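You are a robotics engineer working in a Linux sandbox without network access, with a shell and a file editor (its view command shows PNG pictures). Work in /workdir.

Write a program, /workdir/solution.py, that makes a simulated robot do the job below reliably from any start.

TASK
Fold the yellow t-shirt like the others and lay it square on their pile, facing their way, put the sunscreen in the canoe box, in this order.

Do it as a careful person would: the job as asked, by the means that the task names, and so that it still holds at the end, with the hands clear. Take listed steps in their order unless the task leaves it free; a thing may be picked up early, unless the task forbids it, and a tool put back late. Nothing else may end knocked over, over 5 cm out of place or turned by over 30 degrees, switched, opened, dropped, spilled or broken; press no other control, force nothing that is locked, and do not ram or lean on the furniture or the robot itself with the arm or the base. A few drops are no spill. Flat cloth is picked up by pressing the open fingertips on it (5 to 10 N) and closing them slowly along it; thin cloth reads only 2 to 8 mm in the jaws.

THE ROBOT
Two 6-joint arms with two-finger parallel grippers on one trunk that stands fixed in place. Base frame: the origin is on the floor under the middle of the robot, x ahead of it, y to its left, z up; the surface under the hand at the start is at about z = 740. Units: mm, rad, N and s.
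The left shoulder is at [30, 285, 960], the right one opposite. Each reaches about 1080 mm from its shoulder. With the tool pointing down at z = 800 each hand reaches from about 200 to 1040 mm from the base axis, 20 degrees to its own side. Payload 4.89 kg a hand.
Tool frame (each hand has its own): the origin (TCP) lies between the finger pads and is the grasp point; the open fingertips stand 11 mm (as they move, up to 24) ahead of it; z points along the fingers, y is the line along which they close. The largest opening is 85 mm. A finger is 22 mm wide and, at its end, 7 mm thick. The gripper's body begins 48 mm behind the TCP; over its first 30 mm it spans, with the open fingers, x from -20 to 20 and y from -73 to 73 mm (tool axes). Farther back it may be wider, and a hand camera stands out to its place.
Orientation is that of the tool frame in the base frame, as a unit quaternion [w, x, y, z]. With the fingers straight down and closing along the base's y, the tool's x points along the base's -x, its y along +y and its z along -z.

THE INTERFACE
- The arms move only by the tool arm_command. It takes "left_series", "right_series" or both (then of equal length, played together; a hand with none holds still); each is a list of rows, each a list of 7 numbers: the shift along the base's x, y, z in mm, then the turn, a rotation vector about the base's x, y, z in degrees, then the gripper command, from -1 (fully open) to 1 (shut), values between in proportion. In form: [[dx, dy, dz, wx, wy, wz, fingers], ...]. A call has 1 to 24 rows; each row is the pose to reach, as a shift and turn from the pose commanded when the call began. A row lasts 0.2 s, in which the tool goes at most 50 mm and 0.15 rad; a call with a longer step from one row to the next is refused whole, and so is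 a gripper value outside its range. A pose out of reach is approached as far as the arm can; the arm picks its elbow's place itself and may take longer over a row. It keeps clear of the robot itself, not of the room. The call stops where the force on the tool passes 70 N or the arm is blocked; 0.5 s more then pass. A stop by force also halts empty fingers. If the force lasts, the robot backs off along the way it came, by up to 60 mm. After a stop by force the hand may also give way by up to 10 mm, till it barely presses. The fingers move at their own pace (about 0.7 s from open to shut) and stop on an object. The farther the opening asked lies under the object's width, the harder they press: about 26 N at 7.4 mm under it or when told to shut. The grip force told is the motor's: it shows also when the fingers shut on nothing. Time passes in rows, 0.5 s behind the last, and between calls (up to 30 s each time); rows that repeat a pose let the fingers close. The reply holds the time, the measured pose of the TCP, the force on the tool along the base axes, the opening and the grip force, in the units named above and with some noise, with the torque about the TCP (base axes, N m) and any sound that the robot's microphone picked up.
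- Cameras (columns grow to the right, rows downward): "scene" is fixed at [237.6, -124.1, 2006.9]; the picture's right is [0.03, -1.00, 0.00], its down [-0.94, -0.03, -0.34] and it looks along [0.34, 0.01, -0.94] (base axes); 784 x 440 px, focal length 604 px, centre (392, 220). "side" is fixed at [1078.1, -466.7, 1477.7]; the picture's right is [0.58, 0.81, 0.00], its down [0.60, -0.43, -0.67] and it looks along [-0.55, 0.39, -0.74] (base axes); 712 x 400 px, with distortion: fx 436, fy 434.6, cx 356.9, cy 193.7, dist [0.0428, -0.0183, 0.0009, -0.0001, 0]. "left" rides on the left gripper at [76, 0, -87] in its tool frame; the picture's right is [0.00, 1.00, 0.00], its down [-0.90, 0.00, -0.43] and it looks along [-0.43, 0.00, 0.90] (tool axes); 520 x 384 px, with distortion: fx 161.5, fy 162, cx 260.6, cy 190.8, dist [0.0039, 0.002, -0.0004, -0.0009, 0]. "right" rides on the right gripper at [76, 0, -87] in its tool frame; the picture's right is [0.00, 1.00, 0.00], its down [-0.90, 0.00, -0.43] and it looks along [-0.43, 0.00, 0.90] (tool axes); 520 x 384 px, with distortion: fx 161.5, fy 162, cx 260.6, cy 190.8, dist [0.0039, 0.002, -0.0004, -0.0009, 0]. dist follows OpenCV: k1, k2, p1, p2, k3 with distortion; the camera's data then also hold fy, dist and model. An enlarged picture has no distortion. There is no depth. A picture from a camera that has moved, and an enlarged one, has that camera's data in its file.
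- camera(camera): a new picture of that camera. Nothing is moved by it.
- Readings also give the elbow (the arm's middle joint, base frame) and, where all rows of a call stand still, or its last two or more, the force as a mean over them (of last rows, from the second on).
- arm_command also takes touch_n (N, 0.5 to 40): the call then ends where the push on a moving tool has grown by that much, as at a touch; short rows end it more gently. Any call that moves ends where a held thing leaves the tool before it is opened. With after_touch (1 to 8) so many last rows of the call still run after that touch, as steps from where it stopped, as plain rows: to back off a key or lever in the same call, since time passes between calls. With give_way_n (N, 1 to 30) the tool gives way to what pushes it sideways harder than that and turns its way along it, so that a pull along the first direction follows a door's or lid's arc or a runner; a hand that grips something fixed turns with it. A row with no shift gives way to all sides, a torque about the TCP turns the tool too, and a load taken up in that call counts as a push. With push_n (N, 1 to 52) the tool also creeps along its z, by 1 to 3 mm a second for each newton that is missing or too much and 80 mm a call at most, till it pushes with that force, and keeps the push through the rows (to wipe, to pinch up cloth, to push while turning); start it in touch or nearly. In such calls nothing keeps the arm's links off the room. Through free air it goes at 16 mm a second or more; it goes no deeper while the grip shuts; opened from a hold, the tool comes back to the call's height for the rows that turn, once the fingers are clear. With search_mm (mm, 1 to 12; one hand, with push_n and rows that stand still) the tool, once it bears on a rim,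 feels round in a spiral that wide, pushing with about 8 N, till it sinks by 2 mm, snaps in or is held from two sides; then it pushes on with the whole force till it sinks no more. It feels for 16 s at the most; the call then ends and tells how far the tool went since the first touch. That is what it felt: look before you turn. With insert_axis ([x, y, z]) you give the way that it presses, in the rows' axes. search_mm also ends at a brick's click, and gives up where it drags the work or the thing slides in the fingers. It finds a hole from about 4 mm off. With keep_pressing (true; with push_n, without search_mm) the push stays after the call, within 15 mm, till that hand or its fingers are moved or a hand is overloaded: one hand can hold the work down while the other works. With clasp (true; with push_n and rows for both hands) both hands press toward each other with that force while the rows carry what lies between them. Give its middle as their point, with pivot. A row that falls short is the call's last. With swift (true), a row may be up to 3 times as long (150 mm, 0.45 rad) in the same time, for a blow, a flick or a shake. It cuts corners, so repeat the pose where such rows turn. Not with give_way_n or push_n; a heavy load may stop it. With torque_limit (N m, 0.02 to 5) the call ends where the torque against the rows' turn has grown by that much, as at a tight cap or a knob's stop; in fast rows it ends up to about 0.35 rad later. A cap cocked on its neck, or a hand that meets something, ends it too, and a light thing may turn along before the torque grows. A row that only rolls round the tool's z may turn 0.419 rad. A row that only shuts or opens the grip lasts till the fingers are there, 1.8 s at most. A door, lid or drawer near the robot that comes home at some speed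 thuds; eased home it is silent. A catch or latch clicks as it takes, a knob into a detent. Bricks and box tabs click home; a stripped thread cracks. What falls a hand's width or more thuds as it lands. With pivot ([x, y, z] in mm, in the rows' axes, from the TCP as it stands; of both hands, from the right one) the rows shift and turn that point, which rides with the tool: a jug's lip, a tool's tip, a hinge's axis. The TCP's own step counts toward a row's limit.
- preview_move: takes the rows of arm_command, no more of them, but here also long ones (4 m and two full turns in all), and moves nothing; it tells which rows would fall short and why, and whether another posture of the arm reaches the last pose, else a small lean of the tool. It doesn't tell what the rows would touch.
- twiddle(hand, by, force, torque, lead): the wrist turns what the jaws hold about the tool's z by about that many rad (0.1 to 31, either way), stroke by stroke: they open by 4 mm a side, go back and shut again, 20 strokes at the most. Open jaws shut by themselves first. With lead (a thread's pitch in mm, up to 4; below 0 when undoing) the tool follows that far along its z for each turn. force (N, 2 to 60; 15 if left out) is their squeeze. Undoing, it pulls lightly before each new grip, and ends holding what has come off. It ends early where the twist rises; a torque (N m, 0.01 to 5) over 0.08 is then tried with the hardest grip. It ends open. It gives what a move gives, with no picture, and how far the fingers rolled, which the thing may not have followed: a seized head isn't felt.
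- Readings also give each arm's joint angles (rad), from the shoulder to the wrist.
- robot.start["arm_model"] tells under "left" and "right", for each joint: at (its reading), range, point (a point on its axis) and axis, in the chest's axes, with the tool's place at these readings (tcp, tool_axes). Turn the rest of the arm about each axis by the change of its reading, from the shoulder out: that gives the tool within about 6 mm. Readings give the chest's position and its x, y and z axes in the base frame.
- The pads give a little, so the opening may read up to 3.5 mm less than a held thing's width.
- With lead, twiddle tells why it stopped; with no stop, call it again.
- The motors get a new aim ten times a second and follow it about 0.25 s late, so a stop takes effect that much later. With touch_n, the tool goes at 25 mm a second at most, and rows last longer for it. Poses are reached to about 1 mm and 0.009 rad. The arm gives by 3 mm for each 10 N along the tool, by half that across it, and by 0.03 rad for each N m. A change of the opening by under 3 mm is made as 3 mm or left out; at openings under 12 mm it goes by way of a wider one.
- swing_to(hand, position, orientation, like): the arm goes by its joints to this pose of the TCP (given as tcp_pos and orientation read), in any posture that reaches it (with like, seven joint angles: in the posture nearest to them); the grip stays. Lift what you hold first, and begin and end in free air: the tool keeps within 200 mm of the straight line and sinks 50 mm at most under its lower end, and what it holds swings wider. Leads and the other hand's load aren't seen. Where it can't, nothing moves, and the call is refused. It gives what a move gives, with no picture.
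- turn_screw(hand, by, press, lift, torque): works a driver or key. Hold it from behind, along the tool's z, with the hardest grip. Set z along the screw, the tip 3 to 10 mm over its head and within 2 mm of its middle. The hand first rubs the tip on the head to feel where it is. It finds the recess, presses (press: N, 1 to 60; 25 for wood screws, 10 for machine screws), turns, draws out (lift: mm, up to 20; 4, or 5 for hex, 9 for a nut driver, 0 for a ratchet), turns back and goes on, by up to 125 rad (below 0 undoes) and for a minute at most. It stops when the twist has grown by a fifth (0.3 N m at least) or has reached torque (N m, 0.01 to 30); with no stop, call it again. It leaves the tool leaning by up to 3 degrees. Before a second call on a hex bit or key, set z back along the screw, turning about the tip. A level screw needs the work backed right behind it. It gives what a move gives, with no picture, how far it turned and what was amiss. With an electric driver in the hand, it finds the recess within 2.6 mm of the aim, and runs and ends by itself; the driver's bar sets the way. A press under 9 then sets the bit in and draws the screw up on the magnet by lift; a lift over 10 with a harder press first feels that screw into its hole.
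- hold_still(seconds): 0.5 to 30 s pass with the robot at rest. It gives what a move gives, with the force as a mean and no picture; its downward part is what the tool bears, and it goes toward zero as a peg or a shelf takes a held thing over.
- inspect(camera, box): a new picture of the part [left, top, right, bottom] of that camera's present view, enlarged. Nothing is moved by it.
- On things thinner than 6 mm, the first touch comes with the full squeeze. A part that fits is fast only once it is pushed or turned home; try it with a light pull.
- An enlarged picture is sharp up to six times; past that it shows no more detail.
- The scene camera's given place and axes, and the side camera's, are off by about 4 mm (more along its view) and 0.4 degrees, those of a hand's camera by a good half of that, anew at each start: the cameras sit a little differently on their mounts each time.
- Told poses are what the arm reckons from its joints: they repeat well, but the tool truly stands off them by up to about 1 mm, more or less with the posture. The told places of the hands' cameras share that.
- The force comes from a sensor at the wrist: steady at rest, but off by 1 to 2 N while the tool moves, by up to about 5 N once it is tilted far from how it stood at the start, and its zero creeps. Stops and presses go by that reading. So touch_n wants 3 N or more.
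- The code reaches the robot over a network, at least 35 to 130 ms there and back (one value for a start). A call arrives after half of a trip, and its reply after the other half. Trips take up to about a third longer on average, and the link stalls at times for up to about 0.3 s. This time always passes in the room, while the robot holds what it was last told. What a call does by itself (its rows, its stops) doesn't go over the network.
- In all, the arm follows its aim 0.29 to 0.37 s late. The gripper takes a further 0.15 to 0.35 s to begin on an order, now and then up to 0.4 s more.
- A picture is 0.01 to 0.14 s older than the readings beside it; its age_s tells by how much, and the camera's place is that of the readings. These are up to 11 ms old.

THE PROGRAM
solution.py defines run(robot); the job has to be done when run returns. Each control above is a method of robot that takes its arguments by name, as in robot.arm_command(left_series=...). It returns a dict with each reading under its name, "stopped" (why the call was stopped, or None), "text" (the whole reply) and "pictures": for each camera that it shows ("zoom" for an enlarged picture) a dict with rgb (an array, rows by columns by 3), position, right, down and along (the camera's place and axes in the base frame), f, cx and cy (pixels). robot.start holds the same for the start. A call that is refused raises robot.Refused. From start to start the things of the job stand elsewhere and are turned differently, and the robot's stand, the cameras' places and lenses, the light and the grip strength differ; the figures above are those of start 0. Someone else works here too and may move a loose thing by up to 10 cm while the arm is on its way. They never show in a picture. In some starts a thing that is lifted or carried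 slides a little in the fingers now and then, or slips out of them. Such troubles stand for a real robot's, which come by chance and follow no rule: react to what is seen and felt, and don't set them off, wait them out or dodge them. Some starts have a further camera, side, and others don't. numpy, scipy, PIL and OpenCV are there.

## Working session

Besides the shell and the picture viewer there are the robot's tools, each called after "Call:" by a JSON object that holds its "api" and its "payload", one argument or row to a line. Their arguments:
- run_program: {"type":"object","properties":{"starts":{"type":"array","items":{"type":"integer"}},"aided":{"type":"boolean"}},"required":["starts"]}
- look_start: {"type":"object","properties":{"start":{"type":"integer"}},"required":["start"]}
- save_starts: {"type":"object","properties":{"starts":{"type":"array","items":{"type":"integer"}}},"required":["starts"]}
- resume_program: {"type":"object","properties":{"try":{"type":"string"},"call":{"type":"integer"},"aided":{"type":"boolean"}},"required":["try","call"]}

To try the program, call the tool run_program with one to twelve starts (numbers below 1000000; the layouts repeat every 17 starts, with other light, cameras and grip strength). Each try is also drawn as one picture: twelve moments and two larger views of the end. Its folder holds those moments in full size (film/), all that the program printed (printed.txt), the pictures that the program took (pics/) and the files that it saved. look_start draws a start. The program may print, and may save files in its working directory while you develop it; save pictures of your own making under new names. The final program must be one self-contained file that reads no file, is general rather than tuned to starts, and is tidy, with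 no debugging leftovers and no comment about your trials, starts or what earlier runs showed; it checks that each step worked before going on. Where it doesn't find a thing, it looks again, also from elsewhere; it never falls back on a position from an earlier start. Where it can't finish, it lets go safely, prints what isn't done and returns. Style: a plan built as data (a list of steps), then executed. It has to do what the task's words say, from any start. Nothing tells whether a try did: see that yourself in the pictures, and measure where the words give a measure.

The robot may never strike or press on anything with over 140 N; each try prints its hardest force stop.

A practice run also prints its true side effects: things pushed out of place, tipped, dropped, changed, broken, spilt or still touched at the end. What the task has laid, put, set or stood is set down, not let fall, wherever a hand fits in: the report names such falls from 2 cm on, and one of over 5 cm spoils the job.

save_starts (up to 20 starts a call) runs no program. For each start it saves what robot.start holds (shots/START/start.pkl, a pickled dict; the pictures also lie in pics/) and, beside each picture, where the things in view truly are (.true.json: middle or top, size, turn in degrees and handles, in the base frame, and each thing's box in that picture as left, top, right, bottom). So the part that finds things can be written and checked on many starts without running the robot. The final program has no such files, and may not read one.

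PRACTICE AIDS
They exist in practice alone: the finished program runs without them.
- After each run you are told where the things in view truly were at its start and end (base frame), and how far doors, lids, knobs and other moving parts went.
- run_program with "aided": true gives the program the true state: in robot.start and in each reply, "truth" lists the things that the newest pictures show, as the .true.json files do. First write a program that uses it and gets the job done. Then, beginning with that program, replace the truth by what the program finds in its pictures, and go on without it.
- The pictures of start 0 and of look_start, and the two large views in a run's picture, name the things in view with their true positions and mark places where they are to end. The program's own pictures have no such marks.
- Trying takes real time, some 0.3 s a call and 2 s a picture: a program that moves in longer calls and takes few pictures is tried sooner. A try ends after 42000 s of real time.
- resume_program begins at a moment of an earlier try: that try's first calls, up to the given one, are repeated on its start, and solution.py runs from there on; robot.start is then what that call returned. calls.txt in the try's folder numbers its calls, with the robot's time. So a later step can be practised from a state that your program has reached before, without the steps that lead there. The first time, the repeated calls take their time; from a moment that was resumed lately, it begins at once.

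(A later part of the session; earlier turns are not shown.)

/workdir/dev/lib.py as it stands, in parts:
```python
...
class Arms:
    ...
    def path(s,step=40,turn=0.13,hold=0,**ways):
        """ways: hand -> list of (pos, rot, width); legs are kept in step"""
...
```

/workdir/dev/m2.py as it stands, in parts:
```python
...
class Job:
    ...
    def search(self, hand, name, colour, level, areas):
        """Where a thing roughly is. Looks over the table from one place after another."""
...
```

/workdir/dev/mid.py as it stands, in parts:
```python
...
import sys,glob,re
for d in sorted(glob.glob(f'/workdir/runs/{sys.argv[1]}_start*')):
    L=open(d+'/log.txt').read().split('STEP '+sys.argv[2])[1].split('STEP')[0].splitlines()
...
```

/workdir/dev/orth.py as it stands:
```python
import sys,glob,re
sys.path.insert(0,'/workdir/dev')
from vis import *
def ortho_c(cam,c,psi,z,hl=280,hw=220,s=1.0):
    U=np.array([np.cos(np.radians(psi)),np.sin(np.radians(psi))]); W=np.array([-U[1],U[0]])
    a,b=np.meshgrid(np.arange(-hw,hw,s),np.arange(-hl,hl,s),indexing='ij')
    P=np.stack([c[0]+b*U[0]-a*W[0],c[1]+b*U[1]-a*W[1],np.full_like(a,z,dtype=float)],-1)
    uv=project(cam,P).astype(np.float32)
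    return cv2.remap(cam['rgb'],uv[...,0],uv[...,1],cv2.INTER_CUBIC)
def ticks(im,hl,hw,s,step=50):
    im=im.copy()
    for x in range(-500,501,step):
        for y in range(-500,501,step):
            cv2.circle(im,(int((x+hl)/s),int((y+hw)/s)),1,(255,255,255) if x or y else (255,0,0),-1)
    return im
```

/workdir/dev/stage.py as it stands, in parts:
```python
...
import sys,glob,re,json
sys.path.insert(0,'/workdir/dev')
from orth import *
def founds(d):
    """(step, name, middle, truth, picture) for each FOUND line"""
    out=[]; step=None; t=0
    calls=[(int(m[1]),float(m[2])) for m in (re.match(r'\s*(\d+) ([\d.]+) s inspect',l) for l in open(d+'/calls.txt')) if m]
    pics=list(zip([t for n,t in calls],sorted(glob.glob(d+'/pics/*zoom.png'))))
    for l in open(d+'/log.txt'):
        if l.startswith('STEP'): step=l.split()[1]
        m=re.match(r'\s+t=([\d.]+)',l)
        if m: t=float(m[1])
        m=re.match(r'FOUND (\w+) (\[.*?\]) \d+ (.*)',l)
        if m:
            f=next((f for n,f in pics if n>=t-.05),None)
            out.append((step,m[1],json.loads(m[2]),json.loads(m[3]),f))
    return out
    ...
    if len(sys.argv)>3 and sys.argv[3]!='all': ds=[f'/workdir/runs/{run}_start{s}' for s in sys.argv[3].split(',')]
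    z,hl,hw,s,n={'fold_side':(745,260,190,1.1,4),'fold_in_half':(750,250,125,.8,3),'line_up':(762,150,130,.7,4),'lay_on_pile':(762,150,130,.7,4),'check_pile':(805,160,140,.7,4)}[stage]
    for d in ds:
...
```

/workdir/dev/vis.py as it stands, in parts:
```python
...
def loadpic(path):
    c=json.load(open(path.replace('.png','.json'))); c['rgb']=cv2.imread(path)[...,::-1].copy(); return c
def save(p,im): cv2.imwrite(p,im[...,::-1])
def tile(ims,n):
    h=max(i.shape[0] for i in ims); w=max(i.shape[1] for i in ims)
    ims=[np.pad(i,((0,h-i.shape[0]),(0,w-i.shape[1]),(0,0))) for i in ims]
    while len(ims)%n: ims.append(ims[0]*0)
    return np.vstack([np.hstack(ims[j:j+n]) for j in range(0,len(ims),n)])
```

View /tmp/a.png

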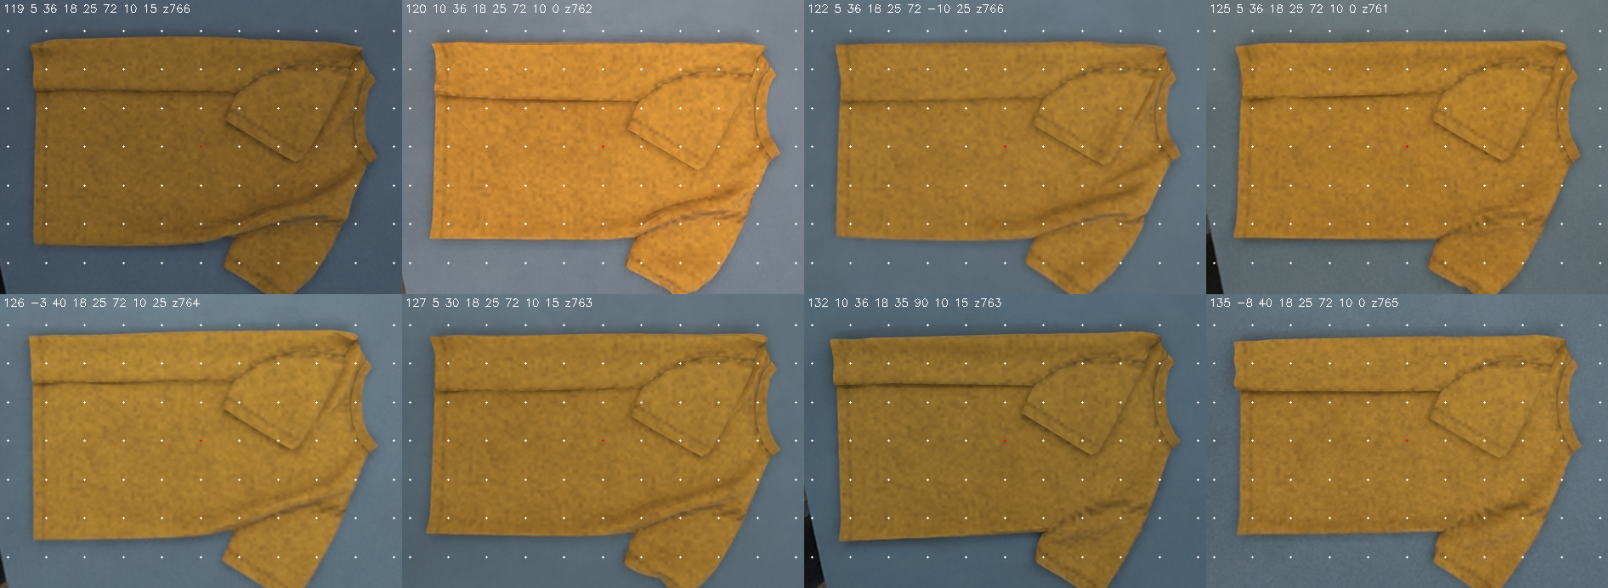

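```bash
cd /workdir; cat > dev/tips.py <<'E'
import sys,glob,re
sys.path.insert(0,'/workdir/dev')
from stage import *
ims=[]
for d in sorted(glob.glob(f'/workdir/runs/{sys.argv[1]}_start*')):
    f=[x for x in founds(d) if x[0]=='fold_side'][0]
    l=[l for l in open(d+'/log.txt').read().split('STEP fold_side')[1].splitlines() if 'push_n' in l][0]
    m=re.search(r'r \((-?\d+) (-?\d+)\) h\d+ y(-?\d+).* w([\d.]+)',l); c=np.array([float(m[1]),float(m[2])]); yaw=float(m[3]); w=float(m[4])
    s=.7; hl,hw=100,85; im=ortho_c(loadpic(f[4]),c+[0,35],0,745,hl,hw,s)
    im=np.clip(im.astype(float)*170/np.percentile(im[...,0],90),0,255).astype(np.uint8)
    for k in (1,-1):
        e=np.array([-np.sin(np.radians(yaw)),np.cos(np.radians(yaw))]); t=np.array([e[1],-e[0]])
        P=[k*e*w/2+j*11*t-[0,35] for j in (1,-1)]; cv2.line(im,*[(int((p[0]+hl)/s),int((hw-p[1])/s)) for p in P],(255,0,255),2)
    cv2.putText(im,d[-3:],(3,14),0,.5,(255,255,255),1); ims.append(im)
save('/tmp/a.png',tile(ims,6))
E
python dev/tips.py 015
```

```text
(no output)
```

View /tmp/a.png

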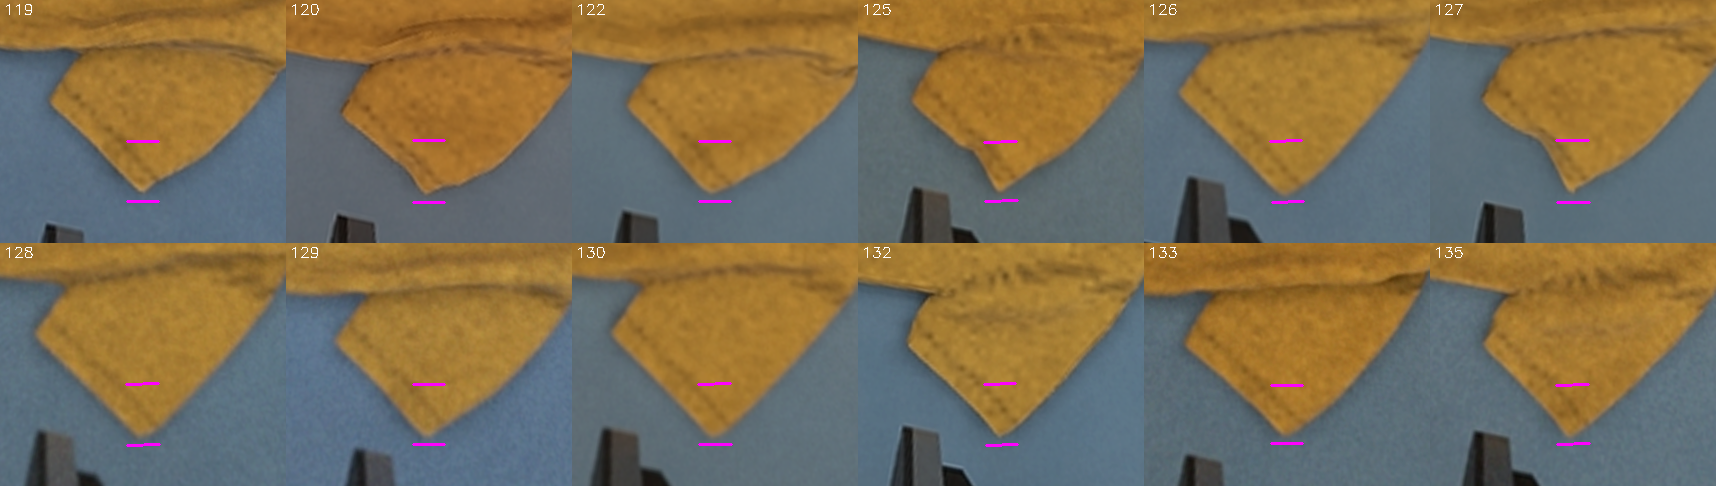

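```bash
cd /workdir; cat dev/m0.py
```

```text
import cv2
import numpy as np
from scipy.interpolate import CubicHermiteSpline
from scipy.spatial import cKDTree
from scipy.spatial.transform import Rotation

HANDS = ("left", "right")
SIDE = {"left": 1, "right": -1}
TABLE = 740.0                   # height of the table top
TIP = 24.0                      # nearly shut fingertips, ahead of the TCP
CAMERA = np.array([76.0, 0.0, -87.0])   # hand camera, in the tool frame
OPEN = 85.0


class Trouble(Exception):
    """A step cannot go on."""


class Again(Trouble):
    """A step has to be begun anew."""


# ---------------------------------------------------------------- geometry

def vec(*parts):
    return np.array(parts, float)


def unit(v):
    return v / np.linalg.norm(v)


def ray(degrees):
    return vec(np.cos(np.radians(degrees)), np.sin(np.radians(degrees)))


def bearing(v):
    return float(np.degrees(np.arctan2(v[1], v[0])))


def wrap(degrees):
    return (degrees + 180.0) % 360.0 - 180.0


class Frame:
    """A place on the table with a heading: u runs along it, v to its left."""

    def __init__(self, origin, heading):
        self.origin, self.heading = np.array(origin, float), float(heading)
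        self.u, self.v = ray(heading), ray(heading + 90)

    def at(self, u, v):
        return self.origin + u * self.u + v * self.v

    def local(self, points):
        return (points - self.origin) @ np.stack([self.u, self.v], 1)


class Pose:
    """A hand's pose: its fingertips' place and height over the table, its yaw (at 0 the
    fingers close along y), the lean of its body (degrees toward x, y) and its opening."""

    def __init__(self, xy, height, yaw, width=None, lean=(0, 0)):
        self.xy, self.height, self.yaw = np.array(xy, float), float(height), float(yaw)
        self.width, self.lean = width, np.array(lean, float)

    def but(self, **changes):
        return Pose(**{**vars(self), **changes})

    def rotation(self):
        tilt = Rotation.from_rotvec(np.radians([-self.lean[1], self.lean[0], 0]))
        return tilt * Rotation.from_euler("yz", [180, self.yaw], degrees=True)

    def tcp(self):
        return vec(*self.xy, TABLE + self.height) - self.rotation().apply([0, 0, TIP])

    def back(self, distance):
        """The pose drawn back along its fingers."""
        shift = -self.rotation().apply([0, 0, distance])
        return self.but(xy=self.xy + shift[:2], height=self.height + shift[2])

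    def toward(self, other, part):
        return Pose(**{key: value + (getattr(other, key) - value) * part
                       for key, value in vars(self).items()})


def arm_base(hand):
    return vec(60, 420 * SIDE[hand], 960)


def arm_geometry(hand, pose):
    """The arm's azimuth at a pose, and the distance from its shoulder to its wrist."""
    z = pose.rotation().apply([0, 0, 1])
    wrist = pose.tcp() - 242 * z - arm_base(hand)
    offset = np.arcsin(min(1.0, 134 / np.linalg.norm(wrist[:2])))
    azimuth = bearing(wrist) + SIDE[hand] * np.degrees(offset)
    ahead, aside = vec(*ray(azimuth), 0), vec(*ray(azimuth + 90), 0)
    wrist = wrist - 100 * unit(np.cross(z, aside))
    return azimuth, float(np.hypot(wrist @ ahead, wrist[2]))


def within_reach(hand, pose, toward=None, ahead=0.0):
    """The pose, leaning as little further (toward the arm's base) as the reach needs.
    It leans about the point that lies so far ahead of the fingertips."""
    if toward is None:
        toward = unit(arm_base(hand)[:2] - pose.xy)
    for degrees in range(50):
        for sign in (1, -1):
            leaning = pose.back(-ahead).but(lean=pose.lean + sign * degrees * toward).back(ahead)
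            if 165 < arm_geometry(hand, leaning)[1] < 795:
                return leaning
    raise Trouble("a place is out of the %s hand's reach" % hand)


def unwound(hand, pose):
    """The pose with its yaw counted the way round that the wrist can roll."""
    azimuth = arm_geometry(hand, pose)[0]
    return pose.but(yaw=azimuth + wrap(pose.yaw - azimuth))


# ---------------------------------------------------------------- the arms

class Arms:
    """Moves the hands through poses and keeps the newest readings."""

    def __init__(self, robot):
        self.robot, self.reading = robot, robot.start
        self.asked = {h: self.width(h) if self.squeeze(h) < 2 else 0.0 for h in HANDS}

    def width(self, hand):
        return self.reading[hand + "_width"]

    def squeeze(self, hand):
        return self.reading[hand + "_grasp_force"]

    def holds(self, hand):
        return self.asked[hand] == 0 and self.width(hand) > 1.0

    def pose(self, hand):
        w, x, y, z = self.reading[hand + "_orientation"]
        rotation = Rotation.from_quat([x, y, z, w])
        up = -rotation.apply([0, 0, 1])
        lean = ray(bearing(up)) * np.degrees(np.arccos(min(1.0, up[2])))
        tips = np.array(self.reading[hand + "_tcp_pos"]) - TIP * up
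        pose = Pose(tips[:2], tips[2] - TABLE, 0, self.asked[hand], lean)
        level = Rotation.from_rotvec(np.radians([lean[1], -lean[0], 0])) * rotation
        return unwound(hand, pose.but(yaw=bearing(level.apply([0, 1, 0])) - 90))

    def play(self, tracks, **options):
        """Sends one row for each pose of the hands' tracks, which are equally long."""
        for first in range(0, len(next(iter(tracks.values()))), 24):
            series = {}
            for hand, track in tracks.items():
                now, rows = self.pose(hand), track[first:first + 24]
                series[hand + "_series"] = [
                    [*(row.tcp() - now.tcp()).tolist(),
                     *(row.rotation() * now.rotation().inv()).as_rotvec(degrees=True).tolist(),
                     float(np.clip(1 - 2 * row.width / OPEN, -1, 1))] for row in rows]
                self.asked[hand] = rows[-1].width
            self.reading = self.robot.arm_command(**series, **options)
            if options:
                continue
            for hand, track in tracks.items():
                goal = track[first:first + 24][-1]
                miss = np.linalg.norm(self.pose(hand).tcp() - goal.tcp())
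                if self.reading["stopped"] or miss > 12:
                    raise Trouble("the %s hand did not get through (%s)"
                                  % (hand, self.reading["stopped"] or "it fell short"))

    def move(self, step=44, **ways):
        """Takes the hands through their lists of poses, leg by leg together."""
        now = {hand: self.pose(hand) for hand in ways}
        tracks = {hand: [] for hand in ways}
        for leg in range(max(map(len, ways.values()))):
            goals, rows = {}, 1
            for hand, way in ways.items():
                goal = unwound(hand, within_reach(hand, way[min(leg, len(way) - 1)]))
                goals[hand] = goal.but(width=now[hand].width) if goal.width is None else goal
                turn = np.hypot(goal.yaw - now[hand].yaw, np.linalg.norm(goal.lean - now[hand].lean))
                rows = max(rows, np.linalg.norm(goal.tcp() - now[hand].tcp()) / step, turn / 7.5)
            rows = int(np.ceil(rows))
            for hand in ways:
                tracks[hand] += [now[hand].toward(goals[hand], (k + 1) / rows) for k in range(rows)]
            now = goals
        self.play(tracks)

    def feel_way(self, **goals):
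        """Takes the hands slowly toward their poses; whether they met something on the way."""
        tracks = {}
        for hand, goal in goals.items():
            now, goal = self.pose(hand), unwound(hand, goal)
            tracks[hand] = [now.toward(goal.but(width=now.width), (k + 1) / 24) for k in range(24)]
        self.play(tracks, touch_n=5)
        return bool(self.reading["stopped"])

    def set_fingers(self, hands, widths, **options):
        self.play({h: [self.pose(h).but(width=w) for w in widths] for h in hands}, **options)
```

```bash
cd /workdir; cat dev/m1.py
```

```text
# ---------------------------------------------------------------- pictures

CLEAR_ROWS = 215                # a hand camera's rows that the fingers leave free


def project(picture, points):
    """Pixels of base-frame points."""
    offset = points - np.asarray(picture["position"])
    depth = np.maximum(offset @ np.asarray(picture["along"]), 1.0)
    x, y = (offset @ np.asarray(picture[axis]) / depth for axis in ("right", "down"))
    if picture.get("dist") is not None:
        k1, k2, p1, p2 = picture["dist"][:4]
        r2 = np.minimum(x * x + y * y, 9.0)
        gain = 1 + k1 * r2 + k2 * r2 * r2
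        x, y = (x * gain + 2 * p1 * x * y + p2 * (r2 + 2 * x * x),
                y * gain + 2 * p2 * x * y + p1 * (r2 + 2 * y * y))
    return np.stack([picture["f"] * x + picture["cx"],
                     picture.get("fy", picture["f"]) * y + picture["cy"]], -1)


class Blob:
    """A patch of one colour: its outline at a height, and whether the view cuts it off."""

    def __init__(self, outline, height, cut):
        self.outline, self.height, self.cut = outline, height, cut
        moments = cv2.moments(outline.astype(np.float32))
        self.area = moments["m00"]
        self.middle = vec(moments["m10"], moments["m01"]) / self.area

    def farthest(self, direction):
        return self.outline[np.argmax(self.outline @ direction)]

    def rectangle(self):
        """The least rectangle round it: a frame along its longer side, and its two sides."""
        middle, sides, angle = cv2.minAreaRect(self.outline.astype(np.float32))
        return Frame(middle, angle if sides[0] > sides[1] else angle + 90), max(sides), min(sides)

    def depth_of(self, point):
        """How far a point lies inside the outline (below 0: outside)."""
        return cv2.pointPolygonTest(self.outline.astype(np.float32), tuple(map(float, point)), True)


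class TopView:
    """A picture redrawn as seen from straight above, true at one height over the table.
    Colours are told relative to the table's, which takes out the camera's colour cast."""

    def __init__(self, picture, middle, radius, height):
        self.picture, self.height = picture, height
        self.scale = max(0.5, radius / 400)
        self.corner = np.asarray(middle, float) - radius
        steps = np.arange(0, 2 * radius, self.scale)
        x, y = np.meshgrid(self.corner[0] + steps, self.corner[1] + steps)
        pixels = project(picture, np.dstack([x, y, np.full_like(x, TABLE + height)])).astype(np.float32)
        image = picture["rgb"].astype(np.float32)
        self.seen = ((pixels >= 1) & (pixels <= vec(*image.shape[1::-1]) - 2)).all(-1)
        image = cv2.GaussianBlur(image, (0, 0), 0.7)
        self.rgb = cv2.remap(image, pixels[..., 0], pixels[..., 1], cv2.INTER_LINEAR) + 4
        red, _, blue = self.rgb.transpose(2, 0, 1)
        cool = self.seen & (blue > 0.97 * red) & (blue < 1.7 * red) & (blue > 65)
        self.table = np.median(self.rgb[cool], 0) if cool.sum() > 200 else vec(100, 114, 125)
        shade = np.log(self.rgb / self.table)
        self.redness, self.yellowness = shade[..., 0] - shade[..., 1], shade[..., 1] - shade[..., 2]
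        self.light = shade.mean(-1)

    def mask(self, colour):
        r, y, light = self.redness, self.yellowness, self.light
        return self.seen & {
            "table": lambda: (abs(r) < 0.12) & (abs(y) < 0.12) & (light > -0.55),
            "yellow": lambda: (y > 0.55) & (r > 0.15) & (r < 0.28 + 0.36 * y),
            "orange": lambda: (y > 0.45) & (r > 0.28 + 0.38 * y),
            "white": lambda: (light > 0.35) & (abs(r - 0.15) < 0.2) & (abs(y - 0.15) < 0.22),
            "green": lambda: (y - r > 0.15) & (r < 0.08) & (light < -0.1),
        }[colour]()

    def area_of(self, blob):
        cells = np.round((blob.outline - self.corner) / self.scale).astype(np.int32)
        return cv2.fillPoly(np.zeros(self.seen.shape, np.uint8), [cells], 1)

    def blobs(self, *colours, least=100.0, gap=2.0):
        """The patches of these colours, the largest first."""
        mask = np.any([self.mask(colour) for colour in colours], 0).astype(np.uint8)
        disc = cv2.getStructuringElement(cv2.MORPH_ELLIPSE, (2 * int(np.ceil(gap / self.scale)) + 1,) * 2)
        mask = cv2.morphologyEx(mask, cv2.MORPH_OPEN, np.ones((3, 3), np.uint8))
        mask = cv2.morphologyEx(mask, cv2.MORPH_CLOSE, disc)
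        inner = cv2.erode(self.seen.astype(np.uint8), np.ones((5, 5), np.uint8), borderValue=0)
        found = []
        for contour in cv2.findContours(mask, cv2.RETR_EXTERNAL, cv2.CHAIN_APPROX_NONE)[0]:
            if cv2.contourArea(contour) * self.scale ** 2 >= least:
                cells = contour[:, 0]
                cut = not inner[cells[:, 1], cells[:, 0]].all()
                found.append(Blob(self.corner + cells * self.scale, self.height, cut))
        return sorted(found, key=lambda blob: -blob.area)


class Block:
    """A roughly rectangular patch: a frame at its middle, its length and its width."""

    def __init__(self, blob, heading):
        self.blob = blob
        for _ in range(3):
            u, v = Frame(blob.middle, heading).local(blob.outline).T
            sides = abs(u - (u.max() + u.min()) / 2) < 0.36 * np.ptp(u)
            left, right = (np.polyfit(u[sides & (s * v > 0)], v[sides & (s * v > 0)], 1) for s in (1, -1))
            heading += np.degrees(np.arctan((left[0] + right[0]) / 2))
        self.length, self.width = np.ptp(u), left[1] - right[1]
        middle = Frame(blob.middle, heading).at((u.max() + u.min()) / 2, (left[1] + right[1]) / 2)
        self.frame = Frame(middle, heading)

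    def end_u(self, offset):
        """Where the patch ends ahead, over a finger's width at this offset from the middle."""
        u, v = self.frame.local(self.blob.outline).T
        return np.median(u[(abs(v - offset) < 11) & (u > 0)])


def left_edge(blob, heading):
    """A frame along the long, straight left edge of a patch."""
    rough = Frame(blob.middle, heading)
    u, v = rough.local(blob.outline).T
    side = (abs(u - (u.max() + u.min()) / 2) < 0.42 * np.ptp(u)) & (v > v.max() - 70)
    slope, offset = np.polyfit(u[side], v[side], 1)
    return Frame(rough.at(0, offset), heading + np.degrees(np.arctan(slope)))


class OpenShirt:
    """A t-shirt lying open: a frame from the collar's top toward the hem, and its measures."""

    def __init__(self, blob):
        self.blob = blob
        points, tree = blob.outline[::6], cKDTree(blob.outline)

        def lopsidedness(heading):
            across = ray(heading + 90)
            return tree.query(points - 2 * np.outer((points - blob.middle) @ across, across))[0].mean()

        rough = Frame(blob.middle, min(range(-90, 90), key=lopsidedness))
        self.lopsided = lopsidedness(rough.heading)
        tips = [blob.farthest(s * rough.v) for s in (1, -1)]
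        if rough.local(np.mean(tips, 0))[0] > 0:
            rough, tips = Frame(blob.middle, rough.heading + 180), tips[::-1]
        hem = [blob.farthest(rough.u + s * rough.v) for s in (1, -1)]
        axis = Frame(np.mean(hem, 0), bearing(hem[0] - hem[1] + tips[0] - tips[1]) - 90)
        u, v = axis.local(blob.outline).T
        self.length = -u.min()
        self.frame = Frame(axis.at(u.min(), 0), axis.heading)
        self.half_hem = np.linalg.norm(hem[0] - hem[1]) / 2
        self.half_span = np.linalg.norm(tips[0] - tips[1]) / 2
        self.tip_u = self.frame.local(np.mean(tips, 0))[0]

    def shoulder_u(self, offset):
        """How far below the collar's top the shoulders lie, this far from the middle."""
        u, v = self.frame.local(self.blob.outline).T
        return np.mean([u[abs(v - s * offset) < 2].min() for s in (1, -1)])


def level_seen_twice(pictures, middle, radius=50):
    """The height over the table at which two pictures of a patterned top agree."""
    x, y = np.meshgrid(*(np.arange(m - radius, m + radius, 2.0) for m in middle))

    def agreement(height):
        patches = []
        for picture in pictures:
            pixels = project(picture, np.dstack([x, y, np.full_like(x, TABLE + height)])).astype(np.float32)
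            patches.append(cv2.remap(picture["rgb"], pixels[..., 0], pixels[..., 1], cv2.INTER_LINEAR))
        return cv2.matchTemplate(*patches, cv2.TM_CCOEFF_NORMED)[0, 0]

    return float(max(range(0, 150), key=agreement))
```

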